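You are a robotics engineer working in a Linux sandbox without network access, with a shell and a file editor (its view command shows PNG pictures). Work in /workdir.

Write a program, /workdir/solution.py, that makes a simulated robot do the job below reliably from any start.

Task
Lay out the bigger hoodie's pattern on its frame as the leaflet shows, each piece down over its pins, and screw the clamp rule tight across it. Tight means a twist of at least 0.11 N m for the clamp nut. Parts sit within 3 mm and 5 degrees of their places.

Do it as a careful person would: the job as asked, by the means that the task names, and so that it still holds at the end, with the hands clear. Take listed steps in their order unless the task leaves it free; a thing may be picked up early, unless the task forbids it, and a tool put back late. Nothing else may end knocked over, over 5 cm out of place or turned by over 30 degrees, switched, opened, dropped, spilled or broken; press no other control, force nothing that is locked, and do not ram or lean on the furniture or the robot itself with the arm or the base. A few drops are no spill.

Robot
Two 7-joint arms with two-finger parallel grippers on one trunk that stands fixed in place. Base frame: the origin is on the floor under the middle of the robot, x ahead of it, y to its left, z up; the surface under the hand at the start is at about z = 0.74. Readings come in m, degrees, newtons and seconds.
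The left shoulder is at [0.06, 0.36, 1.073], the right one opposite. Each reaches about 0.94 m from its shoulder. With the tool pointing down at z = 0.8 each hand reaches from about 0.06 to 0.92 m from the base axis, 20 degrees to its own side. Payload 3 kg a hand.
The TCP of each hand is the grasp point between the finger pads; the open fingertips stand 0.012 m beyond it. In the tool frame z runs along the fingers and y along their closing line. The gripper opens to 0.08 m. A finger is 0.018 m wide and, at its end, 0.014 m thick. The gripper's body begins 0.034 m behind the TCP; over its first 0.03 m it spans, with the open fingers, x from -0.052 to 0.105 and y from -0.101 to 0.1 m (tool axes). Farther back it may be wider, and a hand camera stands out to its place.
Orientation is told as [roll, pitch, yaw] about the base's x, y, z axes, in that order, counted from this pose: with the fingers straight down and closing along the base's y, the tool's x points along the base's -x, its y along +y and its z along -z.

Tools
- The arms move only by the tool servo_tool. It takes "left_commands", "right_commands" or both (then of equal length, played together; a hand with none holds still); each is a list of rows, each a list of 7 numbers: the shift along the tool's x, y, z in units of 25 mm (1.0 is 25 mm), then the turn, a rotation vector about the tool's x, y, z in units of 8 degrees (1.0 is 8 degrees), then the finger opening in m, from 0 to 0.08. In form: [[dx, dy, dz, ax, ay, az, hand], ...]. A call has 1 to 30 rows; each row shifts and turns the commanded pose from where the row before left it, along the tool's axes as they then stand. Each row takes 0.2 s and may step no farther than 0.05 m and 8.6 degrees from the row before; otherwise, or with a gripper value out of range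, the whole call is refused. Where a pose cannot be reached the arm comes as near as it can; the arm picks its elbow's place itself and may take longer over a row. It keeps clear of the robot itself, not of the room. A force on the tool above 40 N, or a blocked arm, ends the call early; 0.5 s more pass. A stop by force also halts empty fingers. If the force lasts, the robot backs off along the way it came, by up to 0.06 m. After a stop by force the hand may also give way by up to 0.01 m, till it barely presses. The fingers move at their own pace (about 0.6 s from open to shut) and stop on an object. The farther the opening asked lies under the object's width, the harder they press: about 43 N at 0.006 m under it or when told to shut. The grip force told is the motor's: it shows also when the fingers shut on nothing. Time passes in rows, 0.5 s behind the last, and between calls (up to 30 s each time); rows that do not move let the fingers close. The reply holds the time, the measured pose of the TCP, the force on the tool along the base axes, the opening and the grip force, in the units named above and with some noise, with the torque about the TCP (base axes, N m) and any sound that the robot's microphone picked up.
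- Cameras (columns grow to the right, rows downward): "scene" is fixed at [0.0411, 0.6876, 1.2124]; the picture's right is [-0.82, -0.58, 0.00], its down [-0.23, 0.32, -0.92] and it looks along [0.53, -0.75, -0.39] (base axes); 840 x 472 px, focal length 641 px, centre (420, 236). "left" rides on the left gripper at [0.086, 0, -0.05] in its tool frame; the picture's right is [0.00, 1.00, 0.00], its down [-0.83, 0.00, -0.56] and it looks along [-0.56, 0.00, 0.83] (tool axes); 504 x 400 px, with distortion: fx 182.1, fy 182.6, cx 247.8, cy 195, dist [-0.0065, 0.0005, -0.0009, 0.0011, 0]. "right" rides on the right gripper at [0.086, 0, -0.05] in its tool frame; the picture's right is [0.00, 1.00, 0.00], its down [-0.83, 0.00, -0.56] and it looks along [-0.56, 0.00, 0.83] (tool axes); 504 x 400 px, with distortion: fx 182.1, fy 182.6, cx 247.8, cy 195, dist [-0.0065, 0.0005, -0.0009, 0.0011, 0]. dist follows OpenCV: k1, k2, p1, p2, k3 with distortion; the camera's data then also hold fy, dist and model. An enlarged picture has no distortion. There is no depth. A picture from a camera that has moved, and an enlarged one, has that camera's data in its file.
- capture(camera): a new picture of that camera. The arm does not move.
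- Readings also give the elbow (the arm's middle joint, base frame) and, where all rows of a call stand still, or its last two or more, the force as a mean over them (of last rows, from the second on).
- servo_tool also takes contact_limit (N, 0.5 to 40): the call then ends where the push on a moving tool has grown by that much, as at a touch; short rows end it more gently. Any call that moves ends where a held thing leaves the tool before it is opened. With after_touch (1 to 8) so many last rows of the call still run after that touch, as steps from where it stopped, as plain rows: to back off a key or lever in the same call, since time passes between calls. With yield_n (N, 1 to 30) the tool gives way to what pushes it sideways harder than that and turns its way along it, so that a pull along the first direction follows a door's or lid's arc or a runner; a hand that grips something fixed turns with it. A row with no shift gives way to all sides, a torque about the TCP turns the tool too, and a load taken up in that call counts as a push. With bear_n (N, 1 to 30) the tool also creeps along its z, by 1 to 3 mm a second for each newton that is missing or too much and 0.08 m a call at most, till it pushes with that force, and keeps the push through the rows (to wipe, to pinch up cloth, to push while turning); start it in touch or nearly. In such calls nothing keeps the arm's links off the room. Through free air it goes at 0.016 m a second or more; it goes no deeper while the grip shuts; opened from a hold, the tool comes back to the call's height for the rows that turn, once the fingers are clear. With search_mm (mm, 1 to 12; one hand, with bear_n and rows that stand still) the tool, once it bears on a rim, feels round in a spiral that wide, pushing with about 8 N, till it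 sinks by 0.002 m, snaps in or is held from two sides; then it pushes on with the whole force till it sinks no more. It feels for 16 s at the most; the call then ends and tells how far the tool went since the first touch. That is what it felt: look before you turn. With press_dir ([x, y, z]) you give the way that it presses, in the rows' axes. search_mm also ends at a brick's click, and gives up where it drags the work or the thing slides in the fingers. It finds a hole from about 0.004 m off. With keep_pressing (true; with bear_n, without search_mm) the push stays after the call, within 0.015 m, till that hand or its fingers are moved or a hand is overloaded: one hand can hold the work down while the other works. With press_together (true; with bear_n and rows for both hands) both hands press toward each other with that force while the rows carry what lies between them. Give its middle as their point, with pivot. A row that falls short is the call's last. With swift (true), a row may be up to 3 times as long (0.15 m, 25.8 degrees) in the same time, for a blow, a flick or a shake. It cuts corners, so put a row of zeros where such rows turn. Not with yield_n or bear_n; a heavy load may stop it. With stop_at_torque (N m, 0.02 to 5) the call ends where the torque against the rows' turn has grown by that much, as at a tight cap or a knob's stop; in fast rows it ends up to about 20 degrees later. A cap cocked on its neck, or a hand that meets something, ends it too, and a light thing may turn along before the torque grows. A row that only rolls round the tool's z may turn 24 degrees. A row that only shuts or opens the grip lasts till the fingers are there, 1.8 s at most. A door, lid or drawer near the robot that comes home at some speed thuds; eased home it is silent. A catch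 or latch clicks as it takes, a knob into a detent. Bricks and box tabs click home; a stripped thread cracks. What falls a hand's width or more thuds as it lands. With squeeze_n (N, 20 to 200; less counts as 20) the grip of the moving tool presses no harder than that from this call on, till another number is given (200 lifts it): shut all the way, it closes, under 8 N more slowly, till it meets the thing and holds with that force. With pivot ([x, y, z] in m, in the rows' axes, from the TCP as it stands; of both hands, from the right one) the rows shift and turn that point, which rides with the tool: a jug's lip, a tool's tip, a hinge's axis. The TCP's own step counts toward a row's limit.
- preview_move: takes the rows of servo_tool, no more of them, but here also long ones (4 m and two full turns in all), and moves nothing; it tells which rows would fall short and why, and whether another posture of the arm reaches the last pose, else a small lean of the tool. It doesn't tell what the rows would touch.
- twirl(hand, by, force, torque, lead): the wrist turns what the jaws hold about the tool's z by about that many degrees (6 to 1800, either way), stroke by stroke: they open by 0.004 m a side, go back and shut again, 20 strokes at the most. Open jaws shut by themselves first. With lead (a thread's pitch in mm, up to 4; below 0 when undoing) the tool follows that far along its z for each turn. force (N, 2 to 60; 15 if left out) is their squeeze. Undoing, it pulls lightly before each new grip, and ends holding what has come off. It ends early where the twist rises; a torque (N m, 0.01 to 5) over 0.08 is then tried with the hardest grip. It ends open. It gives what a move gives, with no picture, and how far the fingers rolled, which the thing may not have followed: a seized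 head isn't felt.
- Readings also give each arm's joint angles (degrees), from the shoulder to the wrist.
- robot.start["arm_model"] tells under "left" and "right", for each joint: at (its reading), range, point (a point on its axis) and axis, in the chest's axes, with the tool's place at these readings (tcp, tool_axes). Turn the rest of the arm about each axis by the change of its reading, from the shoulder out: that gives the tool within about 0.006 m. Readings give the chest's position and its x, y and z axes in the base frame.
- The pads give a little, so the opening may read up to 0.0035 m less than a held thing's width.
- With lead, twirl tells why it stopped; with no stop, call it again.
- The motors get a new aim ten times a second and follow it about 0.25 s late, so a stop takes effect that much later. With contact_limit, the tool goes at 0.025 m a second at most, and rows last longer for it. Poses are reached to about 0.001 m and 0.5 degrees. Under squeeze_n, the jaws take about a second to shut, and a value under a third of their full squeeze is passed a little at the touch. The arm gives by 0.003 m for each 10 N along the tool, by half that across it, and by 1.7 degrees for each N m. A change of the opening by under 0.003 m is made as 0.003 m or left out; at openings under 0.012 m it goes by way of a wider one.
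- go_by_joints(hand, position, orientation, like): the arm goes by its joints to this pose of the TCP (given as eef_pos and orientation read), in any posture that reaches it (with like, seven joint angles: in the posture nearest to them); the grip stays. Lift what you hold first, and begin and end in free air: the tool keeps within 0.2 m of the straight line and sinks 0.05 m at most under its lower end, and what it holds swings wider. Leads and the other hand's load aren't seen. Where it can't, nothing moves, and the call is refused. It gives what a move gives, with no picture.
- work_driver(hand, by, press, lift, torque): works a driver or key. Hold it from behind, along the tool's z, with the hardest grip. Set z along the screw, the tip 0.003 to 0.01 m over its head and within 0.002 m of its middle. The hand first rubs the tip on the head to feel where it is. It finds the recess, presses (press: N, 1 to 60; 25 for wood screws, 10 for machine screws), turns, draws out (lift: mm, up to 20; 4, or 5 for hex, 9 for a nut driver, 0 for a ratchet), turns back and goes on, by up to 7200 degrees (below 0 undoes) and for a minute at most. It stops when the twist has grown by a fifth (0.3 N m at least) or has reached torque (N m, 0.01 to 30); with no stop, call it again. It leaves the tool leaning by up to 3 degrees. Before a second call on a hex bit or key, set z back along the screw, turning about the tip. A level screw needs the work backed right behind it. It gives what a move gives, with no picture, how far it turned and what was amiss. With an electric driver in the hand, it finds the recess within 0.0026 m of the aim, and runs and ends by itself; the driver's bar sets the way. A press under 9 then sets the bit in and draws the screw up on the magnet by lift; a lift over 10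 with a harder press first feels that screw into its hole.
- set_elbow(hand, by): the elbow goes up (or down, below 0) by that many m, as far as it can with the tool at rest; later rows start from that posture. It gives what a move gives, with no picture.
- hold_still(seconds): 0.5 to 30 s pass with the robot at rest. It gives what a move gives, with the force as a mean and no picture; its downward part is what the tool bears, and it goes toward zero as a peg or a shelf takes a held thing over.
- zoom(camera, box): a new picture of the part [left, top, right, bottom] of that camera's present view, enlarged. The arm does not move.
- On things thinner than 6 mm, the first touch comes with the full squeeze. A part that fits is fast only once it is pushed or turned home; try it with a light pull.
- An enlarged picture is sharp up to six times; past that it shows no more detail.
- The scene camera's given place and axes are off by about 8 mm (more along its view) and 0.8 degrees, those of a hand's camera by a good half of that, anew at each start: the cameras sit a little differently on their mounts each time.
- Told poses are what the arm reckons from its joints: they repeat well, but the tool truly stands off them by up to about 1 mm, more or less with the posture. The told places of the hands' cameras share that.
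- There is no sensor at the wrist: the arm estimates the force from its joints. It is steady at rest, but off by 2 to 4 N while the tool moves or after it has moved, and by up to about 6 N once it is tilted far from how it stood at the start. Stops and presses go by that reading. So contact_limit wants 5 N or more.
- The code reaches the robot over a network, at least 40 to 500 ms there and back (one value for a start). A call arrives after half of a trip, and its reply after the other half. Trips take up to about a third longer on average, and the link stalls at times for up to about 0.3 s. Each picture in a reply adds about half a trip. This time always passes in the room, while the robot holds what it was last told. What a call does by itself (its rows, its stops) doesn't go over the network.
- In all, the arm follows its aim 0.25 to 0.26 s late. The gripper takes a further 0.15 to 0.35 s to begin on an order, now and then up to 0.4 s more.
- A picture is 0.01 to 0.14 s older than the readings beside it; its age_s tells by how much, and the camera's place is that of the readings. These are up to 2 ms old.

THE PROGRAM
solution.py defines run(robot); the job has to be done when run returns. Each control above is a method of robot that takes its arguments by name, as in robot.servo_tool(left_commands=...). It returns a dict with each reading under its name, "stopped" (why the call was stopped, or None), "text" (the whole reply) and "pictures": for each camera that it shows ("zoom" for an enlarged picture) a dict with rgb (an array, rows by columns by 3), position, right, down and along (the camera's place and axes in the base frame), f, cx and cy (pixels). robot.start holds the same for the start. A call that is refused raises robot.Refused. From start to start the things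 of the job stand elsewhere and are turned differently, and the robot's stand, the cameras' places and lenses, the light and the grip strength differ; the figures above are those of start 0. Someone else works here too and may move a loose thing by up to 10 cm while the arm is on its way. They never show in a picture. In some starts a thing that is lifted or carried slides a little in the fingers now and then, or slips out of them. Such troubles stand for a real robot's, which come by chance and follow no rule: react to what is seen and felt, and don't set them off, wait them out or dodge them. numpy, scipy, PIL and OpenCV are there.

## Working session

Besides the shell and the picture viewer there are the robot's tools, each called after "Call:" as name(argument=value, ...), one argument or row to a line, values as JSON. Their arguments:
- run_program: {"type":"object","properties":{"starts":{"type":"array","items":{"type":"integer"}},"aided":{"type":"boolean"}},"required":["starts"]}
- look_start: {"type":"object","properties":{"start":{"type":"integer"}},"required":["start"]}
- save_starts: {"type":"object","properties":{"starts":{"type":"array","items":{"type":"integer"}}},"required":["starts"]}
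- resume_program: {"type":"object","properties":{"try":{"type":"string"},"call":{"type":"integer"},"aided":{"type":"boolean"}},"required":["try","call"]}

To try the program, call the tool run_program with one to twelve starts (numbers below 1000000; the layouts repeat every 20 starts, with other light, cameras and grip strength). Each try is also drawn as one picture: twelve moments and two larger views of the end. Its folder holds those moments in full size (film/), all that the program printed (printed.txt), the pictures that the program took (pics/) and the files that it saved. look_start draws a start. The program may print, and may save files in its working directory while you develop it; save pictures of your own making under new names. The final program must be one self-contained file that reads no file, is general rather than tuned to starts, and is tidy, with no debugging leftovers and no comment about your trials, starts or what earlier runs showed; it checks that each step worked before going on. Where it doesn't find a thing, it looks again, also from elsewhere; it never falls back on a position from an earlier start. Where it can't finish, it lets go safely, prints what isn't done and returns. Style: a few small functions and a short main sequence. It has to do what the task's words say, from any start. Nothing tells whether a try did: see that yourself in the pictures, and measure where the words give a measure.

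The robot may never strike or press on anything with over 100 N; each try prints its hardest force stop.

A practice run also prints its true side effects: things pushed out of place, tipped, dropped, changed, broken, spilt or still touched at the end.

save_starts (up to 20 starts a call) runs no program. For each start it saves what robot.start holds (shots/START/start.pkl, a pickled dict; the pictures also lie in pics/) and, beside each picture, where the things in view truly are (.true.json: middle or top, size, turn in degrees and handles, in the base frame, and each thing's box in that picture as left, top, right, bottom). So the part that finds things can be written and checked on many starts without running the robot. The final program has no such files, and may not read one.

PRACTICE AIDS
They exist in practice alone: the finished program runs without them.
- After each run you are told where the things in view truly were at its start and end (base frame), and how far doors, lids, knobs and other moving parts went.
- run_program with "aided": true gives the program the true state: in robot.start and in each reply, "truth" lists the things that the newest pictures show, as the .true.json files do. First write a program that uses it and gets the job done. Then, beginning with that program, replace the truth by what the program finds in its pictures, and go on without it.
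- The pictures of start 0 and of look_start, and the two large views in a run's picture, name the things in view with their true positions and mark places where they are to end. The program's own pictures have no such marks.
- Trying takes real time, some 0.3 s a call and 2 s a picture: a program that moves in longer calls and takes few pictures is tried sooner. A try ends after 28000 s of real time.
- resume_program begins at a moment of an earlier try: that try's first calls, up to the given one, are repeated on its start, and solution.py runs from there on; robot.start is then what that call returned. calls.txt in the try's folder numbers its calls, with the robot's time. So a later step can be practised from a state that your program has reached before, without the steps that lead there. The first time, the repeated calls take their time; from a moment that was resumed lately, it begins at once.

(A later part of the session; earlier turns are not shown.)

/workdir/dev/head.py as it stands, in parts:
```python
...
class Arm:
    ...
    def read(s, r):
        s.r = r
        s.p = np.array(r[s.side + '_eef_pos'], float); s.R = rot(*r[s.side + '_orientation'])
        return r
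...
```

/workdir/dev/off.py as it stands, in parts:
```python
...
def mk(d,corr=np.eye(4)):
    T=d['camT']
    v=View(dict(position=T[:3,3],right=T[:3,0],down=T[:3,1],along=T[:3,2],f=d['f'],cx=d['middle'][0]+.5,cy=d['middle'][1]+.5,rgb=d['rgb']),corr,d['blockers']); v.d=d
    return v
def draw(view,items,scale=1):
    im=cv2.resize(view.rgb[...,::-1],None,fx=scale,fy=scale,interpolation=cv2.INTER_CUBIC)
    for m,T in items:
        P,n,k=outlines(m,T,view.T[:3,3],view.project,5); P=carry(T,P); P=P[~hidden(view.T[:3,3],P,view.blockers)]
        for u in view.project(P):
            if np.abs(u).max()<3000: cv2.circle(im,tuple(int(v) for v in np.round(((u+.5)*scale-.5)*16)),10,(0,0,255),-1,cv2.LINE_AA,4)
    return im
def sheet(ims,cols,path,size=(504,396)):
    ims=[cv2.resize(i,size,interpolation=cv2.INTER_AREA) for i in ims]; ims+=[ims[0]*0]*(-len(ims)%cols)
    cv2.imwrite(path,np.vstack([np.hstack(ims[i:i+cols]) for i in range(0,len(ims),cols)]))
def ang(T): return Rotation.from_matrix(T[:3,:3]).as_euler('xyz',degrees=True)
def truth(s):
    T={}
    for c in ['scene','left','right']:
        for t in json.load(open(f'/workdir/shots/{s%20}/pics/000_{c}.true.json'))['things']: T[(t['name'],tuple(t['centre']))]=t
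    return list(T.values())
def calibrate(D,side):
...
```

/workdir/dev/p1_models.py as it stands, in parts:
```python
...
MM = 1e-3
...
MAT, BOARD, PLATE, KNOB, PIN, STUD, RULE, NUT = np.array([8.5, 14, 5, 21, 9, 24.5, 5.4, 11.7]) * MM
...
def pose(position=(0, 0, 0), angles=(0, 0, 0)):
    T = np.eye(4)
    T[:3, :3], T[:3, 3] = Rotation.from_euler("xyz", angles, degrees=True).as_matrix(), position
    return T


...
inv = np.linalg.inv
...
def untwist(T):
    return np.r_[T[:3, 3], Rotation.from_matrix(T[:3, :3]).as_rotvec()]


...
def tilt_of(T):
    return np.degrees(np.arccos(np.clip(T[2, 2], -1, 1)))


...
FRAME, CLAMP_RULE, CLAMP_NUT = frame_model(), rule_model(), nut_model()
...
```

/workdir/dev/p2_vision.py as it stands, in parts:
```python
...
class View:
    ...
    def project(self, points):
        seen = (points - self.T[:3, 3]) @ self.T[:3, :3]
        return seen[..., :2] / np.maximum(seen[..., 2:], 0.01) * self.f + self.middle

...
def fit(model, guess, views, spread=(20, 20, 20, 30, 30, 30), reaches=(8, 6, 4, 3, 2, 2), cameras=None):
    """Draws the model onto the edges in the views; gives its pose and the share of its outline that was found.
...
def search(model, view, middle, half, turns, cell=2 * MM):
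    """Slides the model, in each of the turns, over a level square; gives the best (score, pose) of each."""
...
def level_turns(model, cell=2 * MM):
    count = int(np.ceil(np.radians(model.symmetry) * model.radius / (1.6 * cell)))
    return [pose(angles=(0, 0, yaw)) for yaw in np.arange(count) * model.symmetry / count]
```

```bash
cd /workdir && cat dev/p2_vision.py dev/p3_arm.py
```

```text
# ---------------------------------------------------------------- seeing

class View:
    """An enlarged picture with the pose of its camera and the solids that stand in its way."""

    def __init__(self, picture, correction, blockers):
        axes = np.column_stack([picture["right"], picture["down"], picture["along"]])
        self.T = twist(np.r_[picture["position"], Rotation.from_matrix(axes).as_rotvec()]) @ correction
        self.f, self.middle = picture["f"], np.array([picture["cx"], picture["cy"]]) - 0.5
        self.rgb, self.blockers = picture["rgb"], blockers
        self.logs = cv2.GaussianBlur(np.log(self.rgb.astype(np.float32) + 25), (0, 0), 0.8)

    def project(self, points):
        seen = (points - self.T[:3, 3]) @ self.T[:3, :3]
        return seen[..., :2] / np.maximum(seen[..., 2:], 0.01) * self.f + self.middle

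    def covers(self, pixels):
        return ((pixels > 3) & (pixels < np.array(self.rgb.shape[1::-1]) - 4)).all(-1)


def outlines(model, T, eye, project, spacing):
    """Points along the model's visible outlines, with their normals in the projection and their shapes' numbers."""
    rows = []
    for number, points in enumerate(model.shapes):
        flat = project(carry(T, points))
        a = cv2.convexHull(flat.astype(np.float32), returnPoints=False)[:, 0]
        b = np.append(a[1:], a[0])
        side = flat[b] - flat[a]
        length = np.hypot(*side.T) + 1e-9
        ends = length.cumsum()
        along = np.linspace(0, ends[-1], 2 * int(np.clip(ends[-1] / spacing, 6, 400)) + 1)[1::2]
        i = np.searchsorted(ends, along)
        share = ((ends[i] - along) / length[i])[:, None]
        rows.append(np.column_stack([points[a[i]] * share + points[b[i]] * (1 - share),
                                     side[i, ::-1] * (1, -1) / length[i, None], np.full(len(i), number)]))
    rows = np.vstack(rows)
    rows = rows[~hidden(carry(inv(T), eye), rows[:, :3], model.solids)]
    return rows[:, :3], rows[:, 3:5], rows[:, 5].astype(int)


def nearest_edges(view, pixels, normals, reach):
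    """How far along each normal the likeliest edge lies, in pixels, and how clear it is (0 to 1)."""
    offsets = np.arange(-reach - 1.5, reach + 1.6, 0.5)
    spots = (pixels[:, None] + offsets[:, None] * normals[:, None]).astype(np.float32)
    profile = cv2.remap(view.logs, spots, None, cv2.INTER_LINEAR, borderMode=cv2.BORDER_REPLICATE)
    slope = np.linalg.norm(profile[:, 4:] - profile[:, :-4], axis=2) / 2
    offsets, before, here, after = offsets[3:-3], slope[:, :-2], slope[:, 1:-1], slope[:, 2:]
    merit = np.where((here >= before) & (here > after), np.minimum(here, 0.1 + here / 5), 0) * np.exp(-(offsets / reach) ** 2)
    best = np.arange(len(pixels)), merit.argmax(1)
    finer = (before[best] - after[best]) / (before[best] - 2 * here[best] + after[best] - 1e-9) / 4
    clarity = np.clip((here[best] - 0.022) / 0.04, 0, 1) * (merit[best] > 0)
    return offsets[best[1]] + np.clip(finer, -0.5, 0.5), clarity


def matches(model, T, view, reach):
    """Per visible outline point: the way to its edge, the edge's clarity, the shape's number and the
    slopes of the point's pixel by the pose of the model and by that of the camera."""
    points, normals, numbers = outlines(model, T, view.T[:3, 3], view.project, 5)
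    pixels = view.project(carry(T, points))
    keep = view.covers(pixels) & ~hidden(view.T[:3, 3], carry(T, points), view.blockers)
    # An edge of the far face would be mistaken for the near face's, where the side between them looks narrow.
    relative, twins = inv(view.T) @ T, points * (1, 1, -1) + (0, 0, model.face)
    far = (numbers < 2) & ((twins - points)[:, 2] * inv(relative)[2, 3] > 0)
    keep &= ~far | (np.abs(((view.project(carry(T, twins)) - pixels) * normals).sum(1)) > 2 * reach + 1)
    if not keep.any():
        return np.zeros((0, 15))
    points, normals = points[keep], normals[keep]
    seen = carry(relative, points)
    depth = np.maximum(seen[:, 2:], 0.01)
    push = np.column_stack([normals, -(normals * seen[:, :2] / depth).sum(1)]) * view.f / depth
    own = push @ relative[:3, :3]
    return np.column_stack([*nearest_edges(view, pixels[keep], normals, reach), numbers[keep],
                            own, np.cross(points, own), -push, -np.cross(seen, push)])


def fit(model, guess, views, spread=(20, 20, 20, 30, 30, 30), reaches=(8, 6, 4, 3, 2, 2), cameras=None):
    """Draws the model onto the edges in the views; gives its pose and the share of its outline that was found.

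    spread is the doubt about the guess (mm and degrees, in the model's axes). With cameras, a doubt of
    the same kind, the camera's seat on the hand is fitted too, and the views are corrected.
    """
    units = np.repeat([MM, np.radians(1)], 3)
    prior = np.r_[spread * units, (cameras or np.full(6, 1e-5)) * units] ** -2.0
    T, seat = guess, np.eye(4)
    for reach in reaches:
        rows = np.vstack([matches(model, T, view, reach) for view in views])
        if len(rows) < 20:
            return guess, 0.0
        miss, clarity, numbers, slopes = rows[:, 0], rows[:, 1], rows[:, 2].astype(int), rows[:, 3:]
        offset, step = np.r_[untwist(inv(guess) @ T), untwist(seat)], np.zeros(12)
        for _ in range(4):
            weights = clarity / (1 + ((miss - slopes @ step) / (0.25 * reach)) ** 2) / (0.25 * reach + 1) ** 2
            step = np.linalg.solve(slopes.T * weights @ slopes + np.diag(prior), slopes.T @ (weights * miss) - prior * offset)
        T, seat = T @ twist(step[:6]), seat @ twist(step[6:])
        for view in views if cameras else ():
            view.T = view.T @ twist(step[6:])
    found = clarity * (np.abs(miss - slopes @ step) < 1)
    weights = np.maximum(np.bincount(numbers), 8)[numbers] ** -0.5
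    return T, float(found @ weights / weights.sum())


def edge_maps(view, middle, cells, cell):
    """For eight directions, how clear an edge passes each cell of a level grid round the middle."""
    steps = (np.arange(2 * cells) + 0.5 - cells) * cell / 2
    grid = middle + np.dstack([*np.meshgrid(steps, steps), np.zeros((2 * cells, 2 * cells))])
    pixels = view.project(grid).astype(np.float32)
    flat = cv2.remap(view.logs, pixels, None, cv2.INTER_LINEAR, borderMode=cv2.BORDER_REPLICATE)
    gx, gy = (cv2.Sobel(flat, cv2.CV_32F, *order) / 8 for order in ((1, 0), (0, 1)))
    xx, yy, xy = (gx * gx).sum(2), (gy * gy).sum(2), (gx * gy).sum(2)
    strength = np.clip((np.sqrt(xx + yy) - 0.025) / 0.06, 0, 1) * view.covers(pixels)
    angle = np.arctan2(2 * xy, xx - yy) / 2
    maps = []
    for k in range(8):
        along = cv2.dilate((strength * np.cos(angle - k * np.pi / 8) ** 8).astype(np.float32), np.ones((2, 2)))
        along = cv2.resize(along, (cells, cells), interpolation=cv2.INTER_AREA)
        maps.append(along - 0.6 * cv2.blur(along, (7, 7)))
    return maps


def search(model, view, middle, half, turns, cell=2 * MM):
    """Slides the model, in each of the turns, over a level square; gives the best (score, pose) of each."""
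    eye, span, margin = view.T[:3, 3], 2 * round(half / cell) + 1, round(model.radius * 1.3 / cell) + 12
    maps = edge_maps(view, middle + (0, 0, model.face), span + 2 * margin, cell)
    level = middle[2] + model.face

    def on_grid(points):
        return (eye + (points - eye) * ((level - eye[2]) / (points[:, 2:] - eye[2])) - middle)[:, :2] / cell

    found = []
    for turn in turns:
        T = pose(middle - (0, 0, carry(turn, model.points)[:, 2].min() * (model is not FRAME))) @ turn
        points, normals, numbers = outlines(model, T, eye, on_grid, 2 + model.radius / cell / 12)
        spots = np.clip(on_grid(carry(T, points)).round().astype(int) + margin, 0, 2 * margin)
        directions = (np.arctan2(normals[:, 1], normals[:, 0]) * 8 / np.pi).round().astype(int) % 8
        total = np.zeros((span, span), np.float32)
        for (x, y), k in zip(spots.tolist(), directions.tolist()):
            total += maps[k][y:y + span, x:x + span]
        _, best, _, spot = cv2.minMaxLoc(total)
        found.append((best / len(spots), pose((*(np.array(spot) - span // 2) * cell, 0)) @ T))
    return sorted(found, key=lambda item: -item[0])


def level_turns(model, cell=2 * MM):
    count = int(np.ceil(np.radians(model.symmetry) * model.radius / (1.6 * cell)))
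    return [pose(angles=(0, 0, yaw)) for yaw in np.arange(count) * model.symmetry / count]


# ---------------------------------------------------------------- moving

class Arm:
    """One arm with its gripper and its camera."""

    def __init__(self, robot, side):
        self.robot, self.side, self.sign = robot, side, 1 if side == "left" else -1
        self.note(robot.start)
        self.aim, self.opening, self.correction = self.T, 0.08, np.eye(4)
        picture = robot.start["pictures"][side]
        self.lens = picture["f"], np.array([picture["cx"], picture["cy"]]), np.array(picture["rgb"].shape[1::-1])
        self.mount = inv(self.T) @ View(picture, np.eye(4), []).T

    def note(self, reply):
        self.T = pose(reply[f"{self.side}_eef_pos"], reply[f"{self.side}_orientation"]) @ DOWN
        self.width, self.force = reply[f"{self.side}_gripper_width"], np.array(reply[f"{self.side}_ft_force"])
        self.reply = reply

    def angles(self, T):
        """Roll, pitch and yaw of a tool pose, the yaw counted so that the wrist never passes its stop."""
        roll, pitch, yaw = Rotation.from_matrix((T @ DOWN)[:3, :3]).as_euler("xyz", degrees=True)
        middle = -70 * self.sign
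        return np.array([roll, pitch, (yaw - middle + 180) % 360 + middle - 180])

    def rows(self, goals, step):
        rows, last = [], self.aim
        for goal in goals:
            a, b = (np.r_[T[:3, 3], self.angles(T)] for T in (last, goal))
            count = int(max(np.linalg.norm((b - a)[:3]) / step, np.linalg.norm((b - a)[3:]) / 7.5)) + 1
            for x in np.linspace(a, b, count + 1)[1:]:
                T = pose(x[:3], x[3:]) @ DOWN
                rows.append([*(untwist(inv(last) @ T) / np.repeat([0.025, np.radians(8)], 3)).tolist(), self.opening])
                last = T
        return rows

    def play(self, rows, **options):
        self.note(self.robot.servo_tool(**{f"{self.side}_commands": rows}, **options))
        return not self.reply["stopped"]

    def move(self, *goals, step=0.04, **options):
        """Goes straight through the goals; tells whether it arrived."""
        rows = self.rows(goals, step) + [[0] * 6 + [self.opening]]
        for first in range(0, len(rows), 30):
            if not self.play(rows[first:first + 30], **options):
                self.aim = self.T
                return False
        miss = untwist(inv(goals[-1]) @ self.T)
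        arrived = np.linalg.norm(miss[:3]) < 3 * MM and np.linalg.norm(miss[3:]) < np.radians(2)
        self.aim = goals[-1] if arrived else self.T
        return arrived

    def look(self, middle, radius):
        """An enlarged picture of a level disc."""
        f, centre, size = self.lens
        seen = carry(inv(self.T @ self.mount), middle + lathe((0, 0), (radius / MM, -8 * MM), (radius / MM, 16 * MM)))
        pixels = np.clip(seen[:, :2] / np.maximum(seen[:, 2:], 0.01) * f + centre, 0, size)
        extent = size * np.clip((np.ptp(pixels, axis=0) / size).max(), 1 / 6, 1)
        corner = np.clip((pixels.min(0) + pixels.max(0) - extent) / 2, 0, size - extent)
        box = [int(v) for v in (*corner, *(corner + extent))]
        picture = self.robot.zoom(camera=self.side, box=box)["pictures"]["zoom"]
        return View(picture, self.correction, placed(self.T, [solid(body) for body in hand_bodies(self.width)]))
```

```bash
cd /workdir && cat dev/x_survey.py dev/off.py dev/t1.py
```

```text
import pickle
def run(robot):
    out = []
    arms = [Arm(robot, s) for s in ('left', 'right')]
    hem = [t for t in robot.start['truth'] if t['name'] == 'hem band'][0]['centre']
    F = pose((hem[0] + 0.145, hem[1] + 0.062, 0.7635))
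    def keep(arm, tag, P, r):
        z = robot.zoom; got = {}
        v = arm.look(np.array(P), r)
        out.append(dict(tag=tag, side=arm.side, P=np.array(P), T=arm.T, camT=v.T, f=v.f, middle=v.middle, rgb=v.rgb, blockers=v.blockers, joints=arm.reply[arm.side + '_joint angles']))
    def go(arm, T):
        ok = arm.move(T)
        e = untwist(inv(T) @ arm.T)
        if not ok or np.abs(e[:3]).max() > 0.002 or np.abs(e[3:]).max() > 0.02: print('off', T[:3, 3].round(3), e.round(4), arm.reply['stopped'], arm.reply[arm.side + '_joint angles'])
    for arm in arms: go(arm, pose((0.42, 0.4 * arm.sign, 1.05)) @ DOWN)
    for arm in arms:
        s = arm.sign
        go(arm, pose((0.42, 0.1 * s, 1.05)) @ DOWN); keep(arm, 'find', (0.58, 0, 0.76), 0.33)
        for p, a in [((-0.02, 0, 0.13), (0, 0, 0)), ((0, 0.0, 0.13), (0, 0, -80 * s)), ((0, 0, 0.13), (0, 0, 50 * s)), ((-0.06, 0, 0.11), (0, -25, 0)), ((-0.03, 0.08 * s, 0.12), (-30 * s, 0, 0))]:
            go(arm, F @ pose(p, a) @ DOWN); keep(arm, 'calib', F[:3, 3], 0.15)
        go(arm, F @ pose((-0.1, 0.08 * s, 0.23)) @ DOWN); keep(arm, 'rule', carry(F, np.array([-0.16, 0, -0.014])), 0.19)
        for u in (-0.15, 0, 0.15):
            go(arm, F @ pose((min(u + 0.03, 0.06), 0.3 * s, 0.23)) @ DOWN)
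            for v in (0.06, 0.2, 0.34, 0.48) if u < 0 else (0.2, 0.34, 0.48):
                keep(arm, 'tile', carry(F, np.array([u, v * s, -0.016])), 0.12)
        keep(arm, 'wide', carry(F, np.array([0, 0.35 * s, -0.016])), 0.4)
        go(arm, pose((0.42, 0.4 * s, 1.05)) @ DOWN); keep(arm, 'wide', carry(F, np.array([0, 0.35 * s, -0.016])), 0.4)
    pickle.dump((F, out), open('out.pkl', 'wb'))
import sys,pickle,time,json,glob
import numpy as np
np.set_printoptions(precision=2,suppress=True,linewidth=170)
exec(open('/workdir/dev/p1_models.py').read()+open('/workdir/dev/p2_vision.py').read())
def mk(d,corr=np.eye(4)):
    T=d['camT']
    v=View(dict(position=T[:3,3],right=T[:3,0],down=T[:3,1],along=T[:3,2],f=d['f'],cx=d['middle'][0]+.5,cy=d['middle'][1]+.5,rgb=d['rgb']),corr,d['blockers']); v.d=d
    return v
def draw(view,items,scale=1):
    im=cv2.resize(view.rgb[...,::-1],None,fx=scale,fy=scale,interpolation=cv2.INTER_CUBIC)
    for m,T in items:
        P,n,k=outlines(m,T,view.T[:3,3],view.project,5); P=carry(T,P); P=P[~hidden(view.T[:3,3],P,view.blockers)]
        for u in view.project(P):
            if np.abs(u).max()<3000: cv2.circle(im,tuple(int(v) for v in np.round(((u+.5)*scale-.5)*16)),10,(0,0,255),-1,cv2.LINE_AA,4)
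    return im
def sheet(ims,cols,path,size=(504,396)):
    ims=[cv2.resize(i,size,interpolation=cv2.INTER_AREA) for i in ims]; ims+=[ims[0]*0]*(-len(ims)%cols)
    cv2.imwrite(path,np.vstack([np.hstack(ims[i:i+cols]) for i in range(0,len(ims),cols)]))
def ang(T): return Rotation.from_matrix(T[:3,:3]).as_euler('xyz',degrees=True)
def truth(s):
    T={}
    for c in ['scene','left','right']:
        for t in json.load(open(f'/workdir/shots/{s%20}/pics/000_{c}.true.json'))['things']: T[(t['name'],tuple(t['centre']))]=t
    return list(T.values())
def calibrate(D,side):
    v=[mk(d) for d in D if d['side']==side and d['tag']=='find'][0]
    t=time.time()
    r=search(FRAME,v,np.array([.57,0,TABLE_Z+MAT+BOARD]),0.22,[pose(angles=(0,0,a)) for a in np.arange(-30,31,2)],3*MM)
    T,q=fit(FRAME,r[0][1],[v],(20,20,5,1,1,10))
    V=[mk(d) for d in D if d['side']==side and d['tag']=='calib']
    T1,q1=fit(FRAME,T,V[:1],(20,20,10,2,2,10),(12,8,6,4,3,2))
    told=V[0].T
    T2,q2=fit(FRAME,T1,V,(20,20,10,2,2,10),(12,10,8,6,4,3,2,2),cameras=(5,5,5,1,1,1))
    corr=inv(told)@V[0].T
    return T2,corr,(round(r[0][0],2),round(q,2),round(q1,2),round(q2,2),round(time.time()-t,1))
exec(open('/workdir/dev/off.py').read())
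kinds=list(dict.fromkeys(m for m,_ in STEPS))
for run in sys.argv[1:]:
    F,D=pickle.load(open(run+'/out.pkl','rb')); s=int(run.split('start')[1]); tr=truth(s)
    res=[]; ims=[]
    for side in ('left','right'):
        T,corr,info=calibrate(D,side); print(side,info,(T[:3,3]-F[:3,3])/MM,ang(T),untwist(corr)/MM)
        t=time.time()
        for d in D:
            if d['side']==side and d['tag'] in('tile',):
                v=mk(d,corr); mid=d['P'].copy(); mid[2]=T[2,3]-BOARD-MAT/2
                for m in kinds:
                    if m is CLAMP_RULE: continue
                    r=search(m,v,mid,0.085,level_turns(m))
                    for sc,G in r[:1]:
                        if sc>0.15:
                            P,q=fit(m,G,[v],(10,10,5,10,10,10)); res.append((q,sc,m,P,v))
        print('t',time.time()-t)
    res.sort(key=lambda r:-r[0]); kept=[]
    for q,sc,m,P,v in res:
        near=[k for k in kept if np.linalg.norm(k[0][3][:2,3]-P[:2,3])<0.02]
        if near:
            if near[0][0][2] is not m: near[0].append((q,sc,m,P,v))
        else: kept.append([(q,sc,m,P,v)])
    for k in kept[:24]:
        q,sc,m,P,v=k[0]; c=carry(P,(m.points.min(0)+m.points.max(0))/2); t=min(tr,key=lambda t:np.linalg.norm(t['centre']-c))
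        print(f"{m.name:13s} q{q:.2f} s{sc:.2f} tilt{tilt_of(P):4.0f} | {t['name']:13s}",(c-t['centre'])/MM,t['tilt'],'| next',[(a[2].name,round(a[0],2)) for a in k[1:2]])
    sheet([draw(k[0][4],[(k[0][2],k[0][3])],1.5) for k in kept[13:22]],3,'tmp/a.png',(560,440))
```

```bash
cd /workdir && (python3 dev/t1.py runs/008_start9 > tmp/t9.txt 2>&1 &) ; python3 dev/t1.py runs/008_start19 > tmp/t19.txt 2>&1; sleep 3; cat tmp/t9.txt tmp/t19.txt
```

```text
left (0.62, 0.98, 0.94, 0.96, 0.8) [ 0.31 -0.81 -2.11] [ 0.01 -0.16  0.16] [ 0.62 -2.26 -7.66  1.67  4.34  3.9 ]
t 25.601065158843994
right (0.62, 0.98, 0.9, 0.92, 0.7) [ 0.63  0.02 -0.44] [ 0.08 -0.28 -0.13] [ 2.3  -4.54 -9.2   1.18 -3.13 -2.89]
t 25.393047332763672
neck insert   q1.00 s0.59 tilt   1 | neck insert   [0.41 0.5  1.15] 0 | next [('yoke', 0.52)]
yoke          q1.00 s0.64 tilt   0 | yoke piece    [ 1.31 -1.78 -4.07] 0 | next [('front', 0.48)]
centre strip  q0.99 s0.63 tilt   0 | centre strip  [0.86 0.47 0.64] 0 | next [('side panel', 0.54)]
hood half     q0.99 s0.59 tilt   0 | hood half     [ 1.24 -1.06 -2.74] 0 | next [('hood half', 0.49)]
yoke          q0.98 s0.58 tilt   0 | yoke piece    [-0.01  0.33  0.98] 0 | next [('hood half', 0.45)]
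front         q0.98 s0.63 tilt   1 | front piece   [ 1.02 -0.79 -2.61] 0 | next [('front', 0.69)]
sleeve        q0.98 s0.67 tilt   2 | sleeve piece  [ 1.12 -0.88 -4.5 ] 0 | next [('sleeve', 0.57)]
hood gusset   q0.98 s0.63 tilt   1 | hood gusset   [ 1.8  -1.87 -3.87] 0 | next [('cuff', 0.44)]
side panel    q0.96 s0.64 tilt   1 | side panel    [ 1.35 -1.22 -3.37] 0 | next [('centre strip', 0.65)]
front         q0.95 s0.65 tilt   1 | front piece   [ 1.35  0.7  -0.94] 0 | next [('front', 0.69)]
hood half     q0.95 s0.65 tilt   1 | hood half     [ 0.81  0.65 -0.88] 0 | next [('neck insert', 0.46)]
cuff          q0.94 s0.56 tilt   1 | cuff piece    [ 0.79  0.45 -1.82] 0 | next [('centre strip', 0.33)]
sleeve        q0.94 s0.64 tilt   1 | sleeve piece  [ 1.42  0.79 -0.65] 0 | next [('sleeve', 0.6)]
side panel    q0.93 s0.64 tilt   1 | side panel    [0.71 0.55 0.99] 0 | next []
hem band      q0.93 s0.65 tilt   1 | hem band      [1.39 0.53 0.16] 0 | next [('cuff', 0.58)]
clamp nut     q0.87 s0.63 tilt   3 | side panel    [-100.43  -21.31  -12.66] 0 | next []
centre strip  q0.61 s0.38 tilt   9 | hood half     [  46.33 -121.99   -4.44] 0 | next [('hem band', 0.43)]
neck insert   q0.54 s0.33 tilt  11 | front piece   [97.36 96.1  -5.38] 0 | next [('hood half', 0.51)]
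side panel    q0.52 s0.48 tilt  17 | hem band      [  4.46 -24.25  -5.75] 0 | next [('front', 0.51)]
front         q0.51 s0.35 tilt   7 | yoke piece    [  0.18 -21.89  -1.89] 0 | next [('sleeve', 0.28)]
hood gusset   q0.51 s0.45 tilt   3 | centre strip  [23.84  0.54 -2.63] 0 | next []
hem band      q0.49 s0.41 tilt  11 | front piece   [83.41 79.57 -3.45] 0 | next []
side panel    q0.48 s0.40 tilt   7 | hem band      [21.68 33.4  -4.73] 0 | next [('yoke', 0.42)]
centre strip  q0.48 s0.41 tilt  14 | hem band      [ 4.21 27.07 -7.01] 0 | next [('hood gusset', 0.44)]
left (0.65, 0.94, 0.86, 0.87, 0.8) [ 0.17  0.18 -0.91] [ 0.13 -0.29 -0.16] [ 1.15 -1.7  -6.13  3.23  0.87  4.81]
t 25.706928730010986
right (0.49, 0.98, 0.84, 0.88, 0.7) [-0.16  0.2  -0.55] [ 0.06 -0.2  -0.11] [ 5.35  2.03 -9.02 -0.73 -1.36  2.1 ]
t 25.49432110786438
hood half     q0.99 s0.59 tilt   0 | hood half     [0.04 0.51 0.02] 0 | next [('yoke', 0.48)]
yoke          q0.98 s0.64 tilt   0 | yoke piece    [ 0.46  0.17 -1.02] 0 | next [('yoke', 0.51)]
hood gusset   q0.98 s0.60 tilt   1 | hood gusset   [ 0.12  0.37 -1.2 ] 0 | next [('hood half', 0.46)]
yoke          q0.98 s0.60 tilt   1 | yoke piece    [-0.59  0.26  1.51] 0 | next [('yoke', 0.42)]
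front         q0.96 s0.67 tilt   0 | front piece   [ 0.52  0.48 -0.67] 0 | next [('front', 0.66)]
centre strip  q0.95 s0.58 tilt   0 | centre strip  [0.06 0.2  1.37] 0 | next [('front', 0.49)]
sleeve        q0.95 s0.68 tilt   1 | sleeve piece  [ 0.94  0.4  -1.76] 0 | next [('sleeve', 0.57)]
cuff          q0.93 s0.54 tilt   2 | cuff piece    [ 0.34 -0.37  1.61] 0 | next [('clamp nut', 0.36)]
sleeve        q0.93 s0.64 tilt   0 | sleeve piece  [ 0.73  0.56 -0.79] 0 | next [('sleeve', 0.57)]
cuff          q0.91 s0.55 tilt   0 | cuff piece    [-0.12  0.2  -1.11] 0 | next [('hood gusset', 0.39)]
front         q0.90 s0.61 tilt   1 | front piece   [ 0.69  0.49 -1.43] 0 | next [('front', 0.65)]
hood half     q0.90 s0.63 tilt   1 | hood half     [ 0.19  0.28 -0.48] 0 | next [('yoke', 0.4)]
neck insert   q0.86 s0.64 tilt   2 | neck insert   [-0.57  0.19  1.37] 0 | next [('yoke', 0.48)]
hem band      q0.84 s0.65 tilt   1 | hem band      [ 0.57  0.22 -0.03] 0 | next [('hood gusset', 0.56)]
side panel    q0.78 s0.53 tilt  10 | side panel    [-0.79  1.85  1.6 ] 11 | next [('sleeve', 0.3)]
clamp nut     q0.73 s0.63 tilt   2 | sleeve piece  [-60.93 112.55 -10.77] 0 | next [('cuff', 0.28)]
centre strip  q0.61 s0.39 tilt   7 | hood half     [  44.73 -119.73   -2.61] 0 | next [('hood gusset', 0.57)]
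side panel    q0.59 s0.47 tilt  18 | side panel    [ 4.16  0.71 -4.93] 39 | next [('front', 0.43)]
centre strip  q0.57 s0.45 tilt   0 | side panel    [ 5.91  0.63 -2.33] 39 | next [('hem band', 0.3)]
side panel    q0.55 s0.48 tilt   4 | centre strip  [ 0.6   0.66 -3.68] 0 | next [('hood gusset', 0.48)]
hood gusset   q0.54 s0.35 tilt   7 | front piece   [70.91 91.22 -3.53] 0 | next [('hem band', 0.54)]
side panel    q0.52 s0.46 tilt  16 | hem band      [  3.64 -24.65  -6.61] 0 | next [('front', 0.48)]
neck insert   q0.51 s0.34 tilt  10 | front piece   [97.99 96.98 -6.95] 0 | next [('yoke', 0.47)]
centre strip  q0.49 s0.44 tilt  12 | hem band      [ 1.48 29.85 -5.81] 0 | next [('front', 0.49)]
```

View /workdir/start0/pics/000_scene.png

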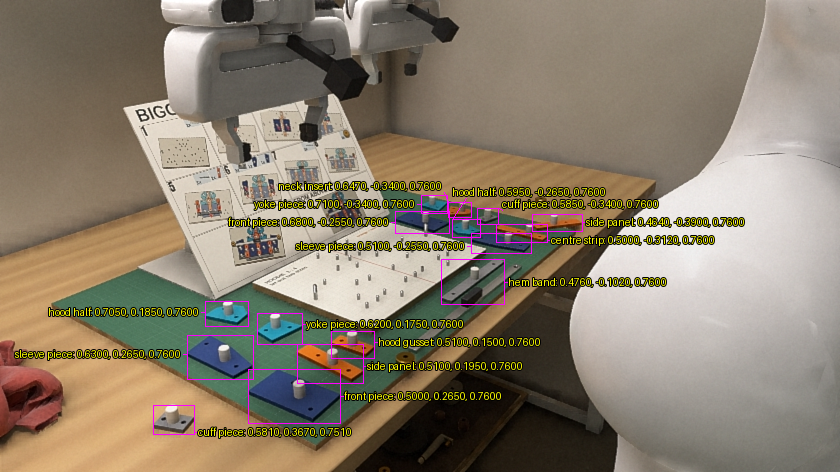

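```bash
cd /workdir && cat > dev/t2.py <<'EOF'
exec(open('/workdir/dev/off.py').read())
ims=[]
for s in (9,12,13,15,18,19):
    F,D=pickle.load(open(f'runs/008_start{s}/out.pkl','rb'))
    ims+= [d['rgb'][...,::-1] for d in D if d['tag']=='wide'][::2]
print(ims[0].shape)
sheet(ims,4,'tmp/a.png',(480,380))
EOF
python3 dev/t2.py
```

```text
(396, 504, 3)
```

View /workdir/tmp/a.png

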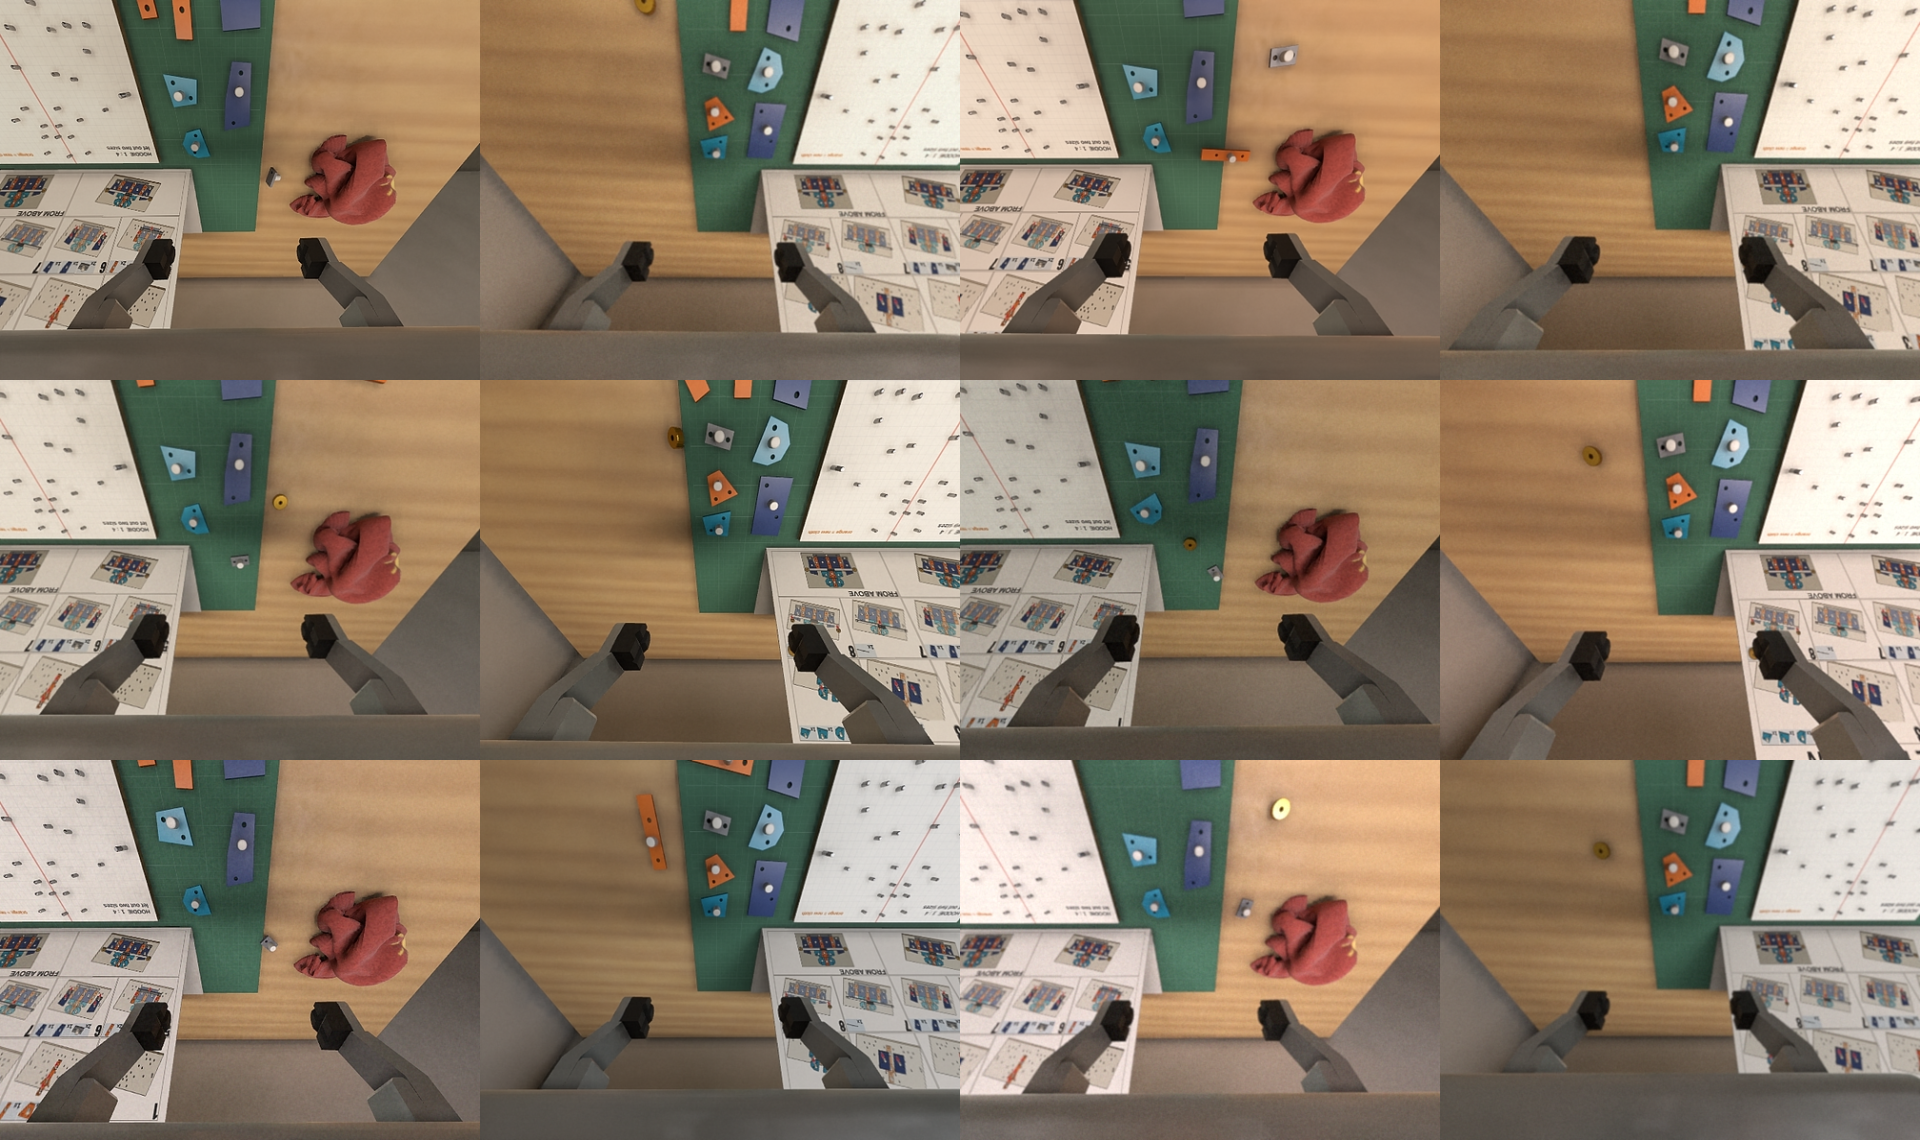

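```bash
cd /workdir && cat > dev/t3.py <<'EOF'
exec(open('/workdir/dev/off.py').read())
ims=[]; cal={}
for run in ['007_start5']+[f'008_start{s}' for s in (9,12,13,15,18,19)]:
    F,D=pickle.load(open(f'runs/{run}/out.pkl','rb')); res=[]
    for side in ('left','right'):
        T,corr,info=calibrate(D,side); cal[run,side]=T,corr
        for d in D:
            if d['side']==side and d['tag']=='tile':
                v=mk(d,corr); mid=d['P'].copy(); mid[2]=T[2,3]-BOARD-MAT/2
                sc,G=search(CLAMP_NUT,v,mid,0.085,[pose()])[0]
                P,q=fit(CLAMP_NUT,G,[v],(10,10,5,10,10,10)); res.append((sc,q,P,v,T))
            if d['side']==side and d['tag']=='rule':
                v=mk(d,corr); mid=d['P'].copy(); mid[2]=T[2,3]-BOARD; t=time.time()
                sc,G=search(CLAMP_RULE,v,mid,0.085,level_turns(CLAMP_RULE))[0]
                P,q=fit(CLAMP_RULE,G,[v],(10,10,5,10,10,10)); print(run,'rule',round(sc,2),round(q,2),untwist(inv(T)@P)[:3]/MM,ang(inv(T)@P),round(time.time()-t,1))
    res.sort(key=lambda r:-r[0])
    for sc,q,P,v,T in res[:4]:
        print('   nut',round(sc,2),round(q,2),(inv(T)@P)[:3,3]/MM,round(tilt_of(P)))
        c=v.project(P[:3,3]); im=draw(v,[(CLAMP_NUT,P)],3); im0=cv2.resize(v.rgb[...,::-1],None,fx=3,fy=3,interpolation=cv2.INTER_CUBIC)
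        ims.append(np.hstack([cv2.getRectSubPix(i,(200,200),tuple(map(float,c*3))) for i in (im0,im)]))
sheet(ims,4,'tmp/a.png',(360,180))
pickle.dump(cal,open('dev/cal.pkl','wb'))
EOF
python3 dev/t3.py
python3 - <<'EOF'
exec(open('/workdir/dev/off.py').read())
import collections
A=collections.defaultdict(list)
for s in range(20):
    tr=truth(s); hem=[t for t in tr if t['name']=='hem band'][0]['centre']
    for t in tr: A[t['name']].append(np.array(t['centre'][:2])-hem[:2]-(0.145,0.062))
for k,v in A.items(): print(k,np.min(v,0),np.max(v,0))
EOF
```

```text
007_start5 rule 0.65 0.96 [-179.28    5.4   -13.62] [ 0.05 -0.73 -0.  ] 0.4
007_start5 rule 0.65 0.9 [-178.59    5.82  -12.54] [-0.59 -6.4   0.04] 0.4
   nut 0.7 0.0 [-157.33 -389.31  -17.91] 0
   nut 0.64 0.74 [-208.25  311.12  -19.49] 1
   nut 0.48 0.0 [-158.86 -271.3   -17.94] 0
   nut 0.46 0.0 [-101.1   195.65  -18.39] 0
008_start9 rule 0.71 1.0 [-178.76    5.17  -13.32] [0.01 1.09 0.01] 0.4
008_start9 rule 0.7 0.94 [-178.44    5.96  -11.75] [-0.59 -5.43  0.05] 0.4
   nut 0.69 0.0 [-101.85 -386.27  -17.22] 0
   nut 0.63 0.87 [-211.15  215.42  -19.3 ] 3
   nut 0.48 0.0 [ -38.02 -310.13  -17.63] 0
   nut 0.47 0.0 [-156.1  -272.39  -17.12] 0
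008_start12 rule 0.73 0.97 [-179.48    4.93  -13.87] [-0.06  3.97 -0.03] 0.4
008_start12 rule 0.67 0.88 [-179.77    5.28  -12.24] [-0.49  5.48 -0.06] 0.4
   nut 0.6 0.79 [-208.61 -213.96  -19.47] 2
   nut 0.51 0.0 [-156.89 -272.25  -18.08] 0
   nut 0.49 0.39 [-33.87 406.17 -18.17] 1
   nut 0.47 0.0 [-117.92  238.43  -18.35] 0
008_start13 rule 0.64 0.98 [-178.6     4.36  -13.03] [ 0.02 -3.43 -0.02] 0.4
008_start13 rule 0.73 0.96 [-178.68    5.11  -13.52] [-0.08 -2.53  0.  ] 0.5
   nut 0.69 0.0 [ 51.91 373.19 -17.2 ] 0
   nut 0.54 0.0 [-156.35 -271.69  -18.02] 0
   nut 0.47 0.67 [ -34.94 -358.14  -18.16] 2
   nut 0.46 0.0 [-126.61  189.69  -17.79] 0
008_start15 rule 0.72 0.98 [-179.4    4.9  -13.6] [-0.05  4.59 -0.  ] 0.4
008_start15 rule 0.71 0.96 [-179.49    5.54  -12.46] [-0.68  3.43 -0.09] 0.4
   nut 0.7 1.0 [ -18.56 -422.78  -18.04] 1
   nut 0.65 1.0 [ -18.57 -422.68  -18.1 ] 1
   nut 0.62 0.94 [130.86 281.   -15.46] 1
   nut 0.59 0.94 [130.36 280.84 -14.99] 1
008_start18 rule 0.68 0.98 [-178.42    4.96  -12.51] [-0.08 -2.04 -0.01] 0.4
008_start18 rule 0.73 0.91 [-178.41    4.52  -13.56] [ 0.1  -6.25  0.07] 0.4
   nut 0.65 0.0 [-175.22  198.48  -17.47] 0
   nut 0.58 0.9 [-212.94   91.57  -18.75] 1
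   nut 0.54 0.0 [ -96.35 -266.26  -17.64] 0
   nut 0.48 0.0 [ -96.35 -266.26  -17.64] 0
008_start19 rule 0.69 0.81 [-178.92    4.6   -10.89] [ 0.91 -6.52 -0.12] 0.4
008_start19 rule 0.71 0.81 [-178.4     5.06  -11.2 ] [-0.99 -5.48  0.07] 0.4
   nut 0.68 0.69 [-53.4  417.29 -19.84] 2
   nut 0.68 0.0 [   0.92 -414.22  -17.83] 0
   nut 0.65 0.0 [   0.91 -412.22  -17.83] 0
   nut 0.63 0.73 [-53.42 417.37 -19.9 ] 2
front piece [-0.12 -0.22] [0.06 0.3 ]
yoke piece [-0.05 -0.31] [0.11 0.22]
side panel [-0.21 -0.43] [0.11 0.45]
sleeve piece [-0.16 -0.22] [0.01 0.3 ]
cuff piece [-0.04 -0.31] [0.2  0.42]
hood half [-0.03 -0.23] [0.08 0.23]
centre strip [-0.12 -0.3 ] [-0.1  -0.27]
neck insert [ 0.03 -0.3 ] [ 0.03 -0.3 ]
hood gusset [-0.16  0.09] [-0.08  0.23]
hem band [-0.14 -0.06] [-0.14 -0.06]
```

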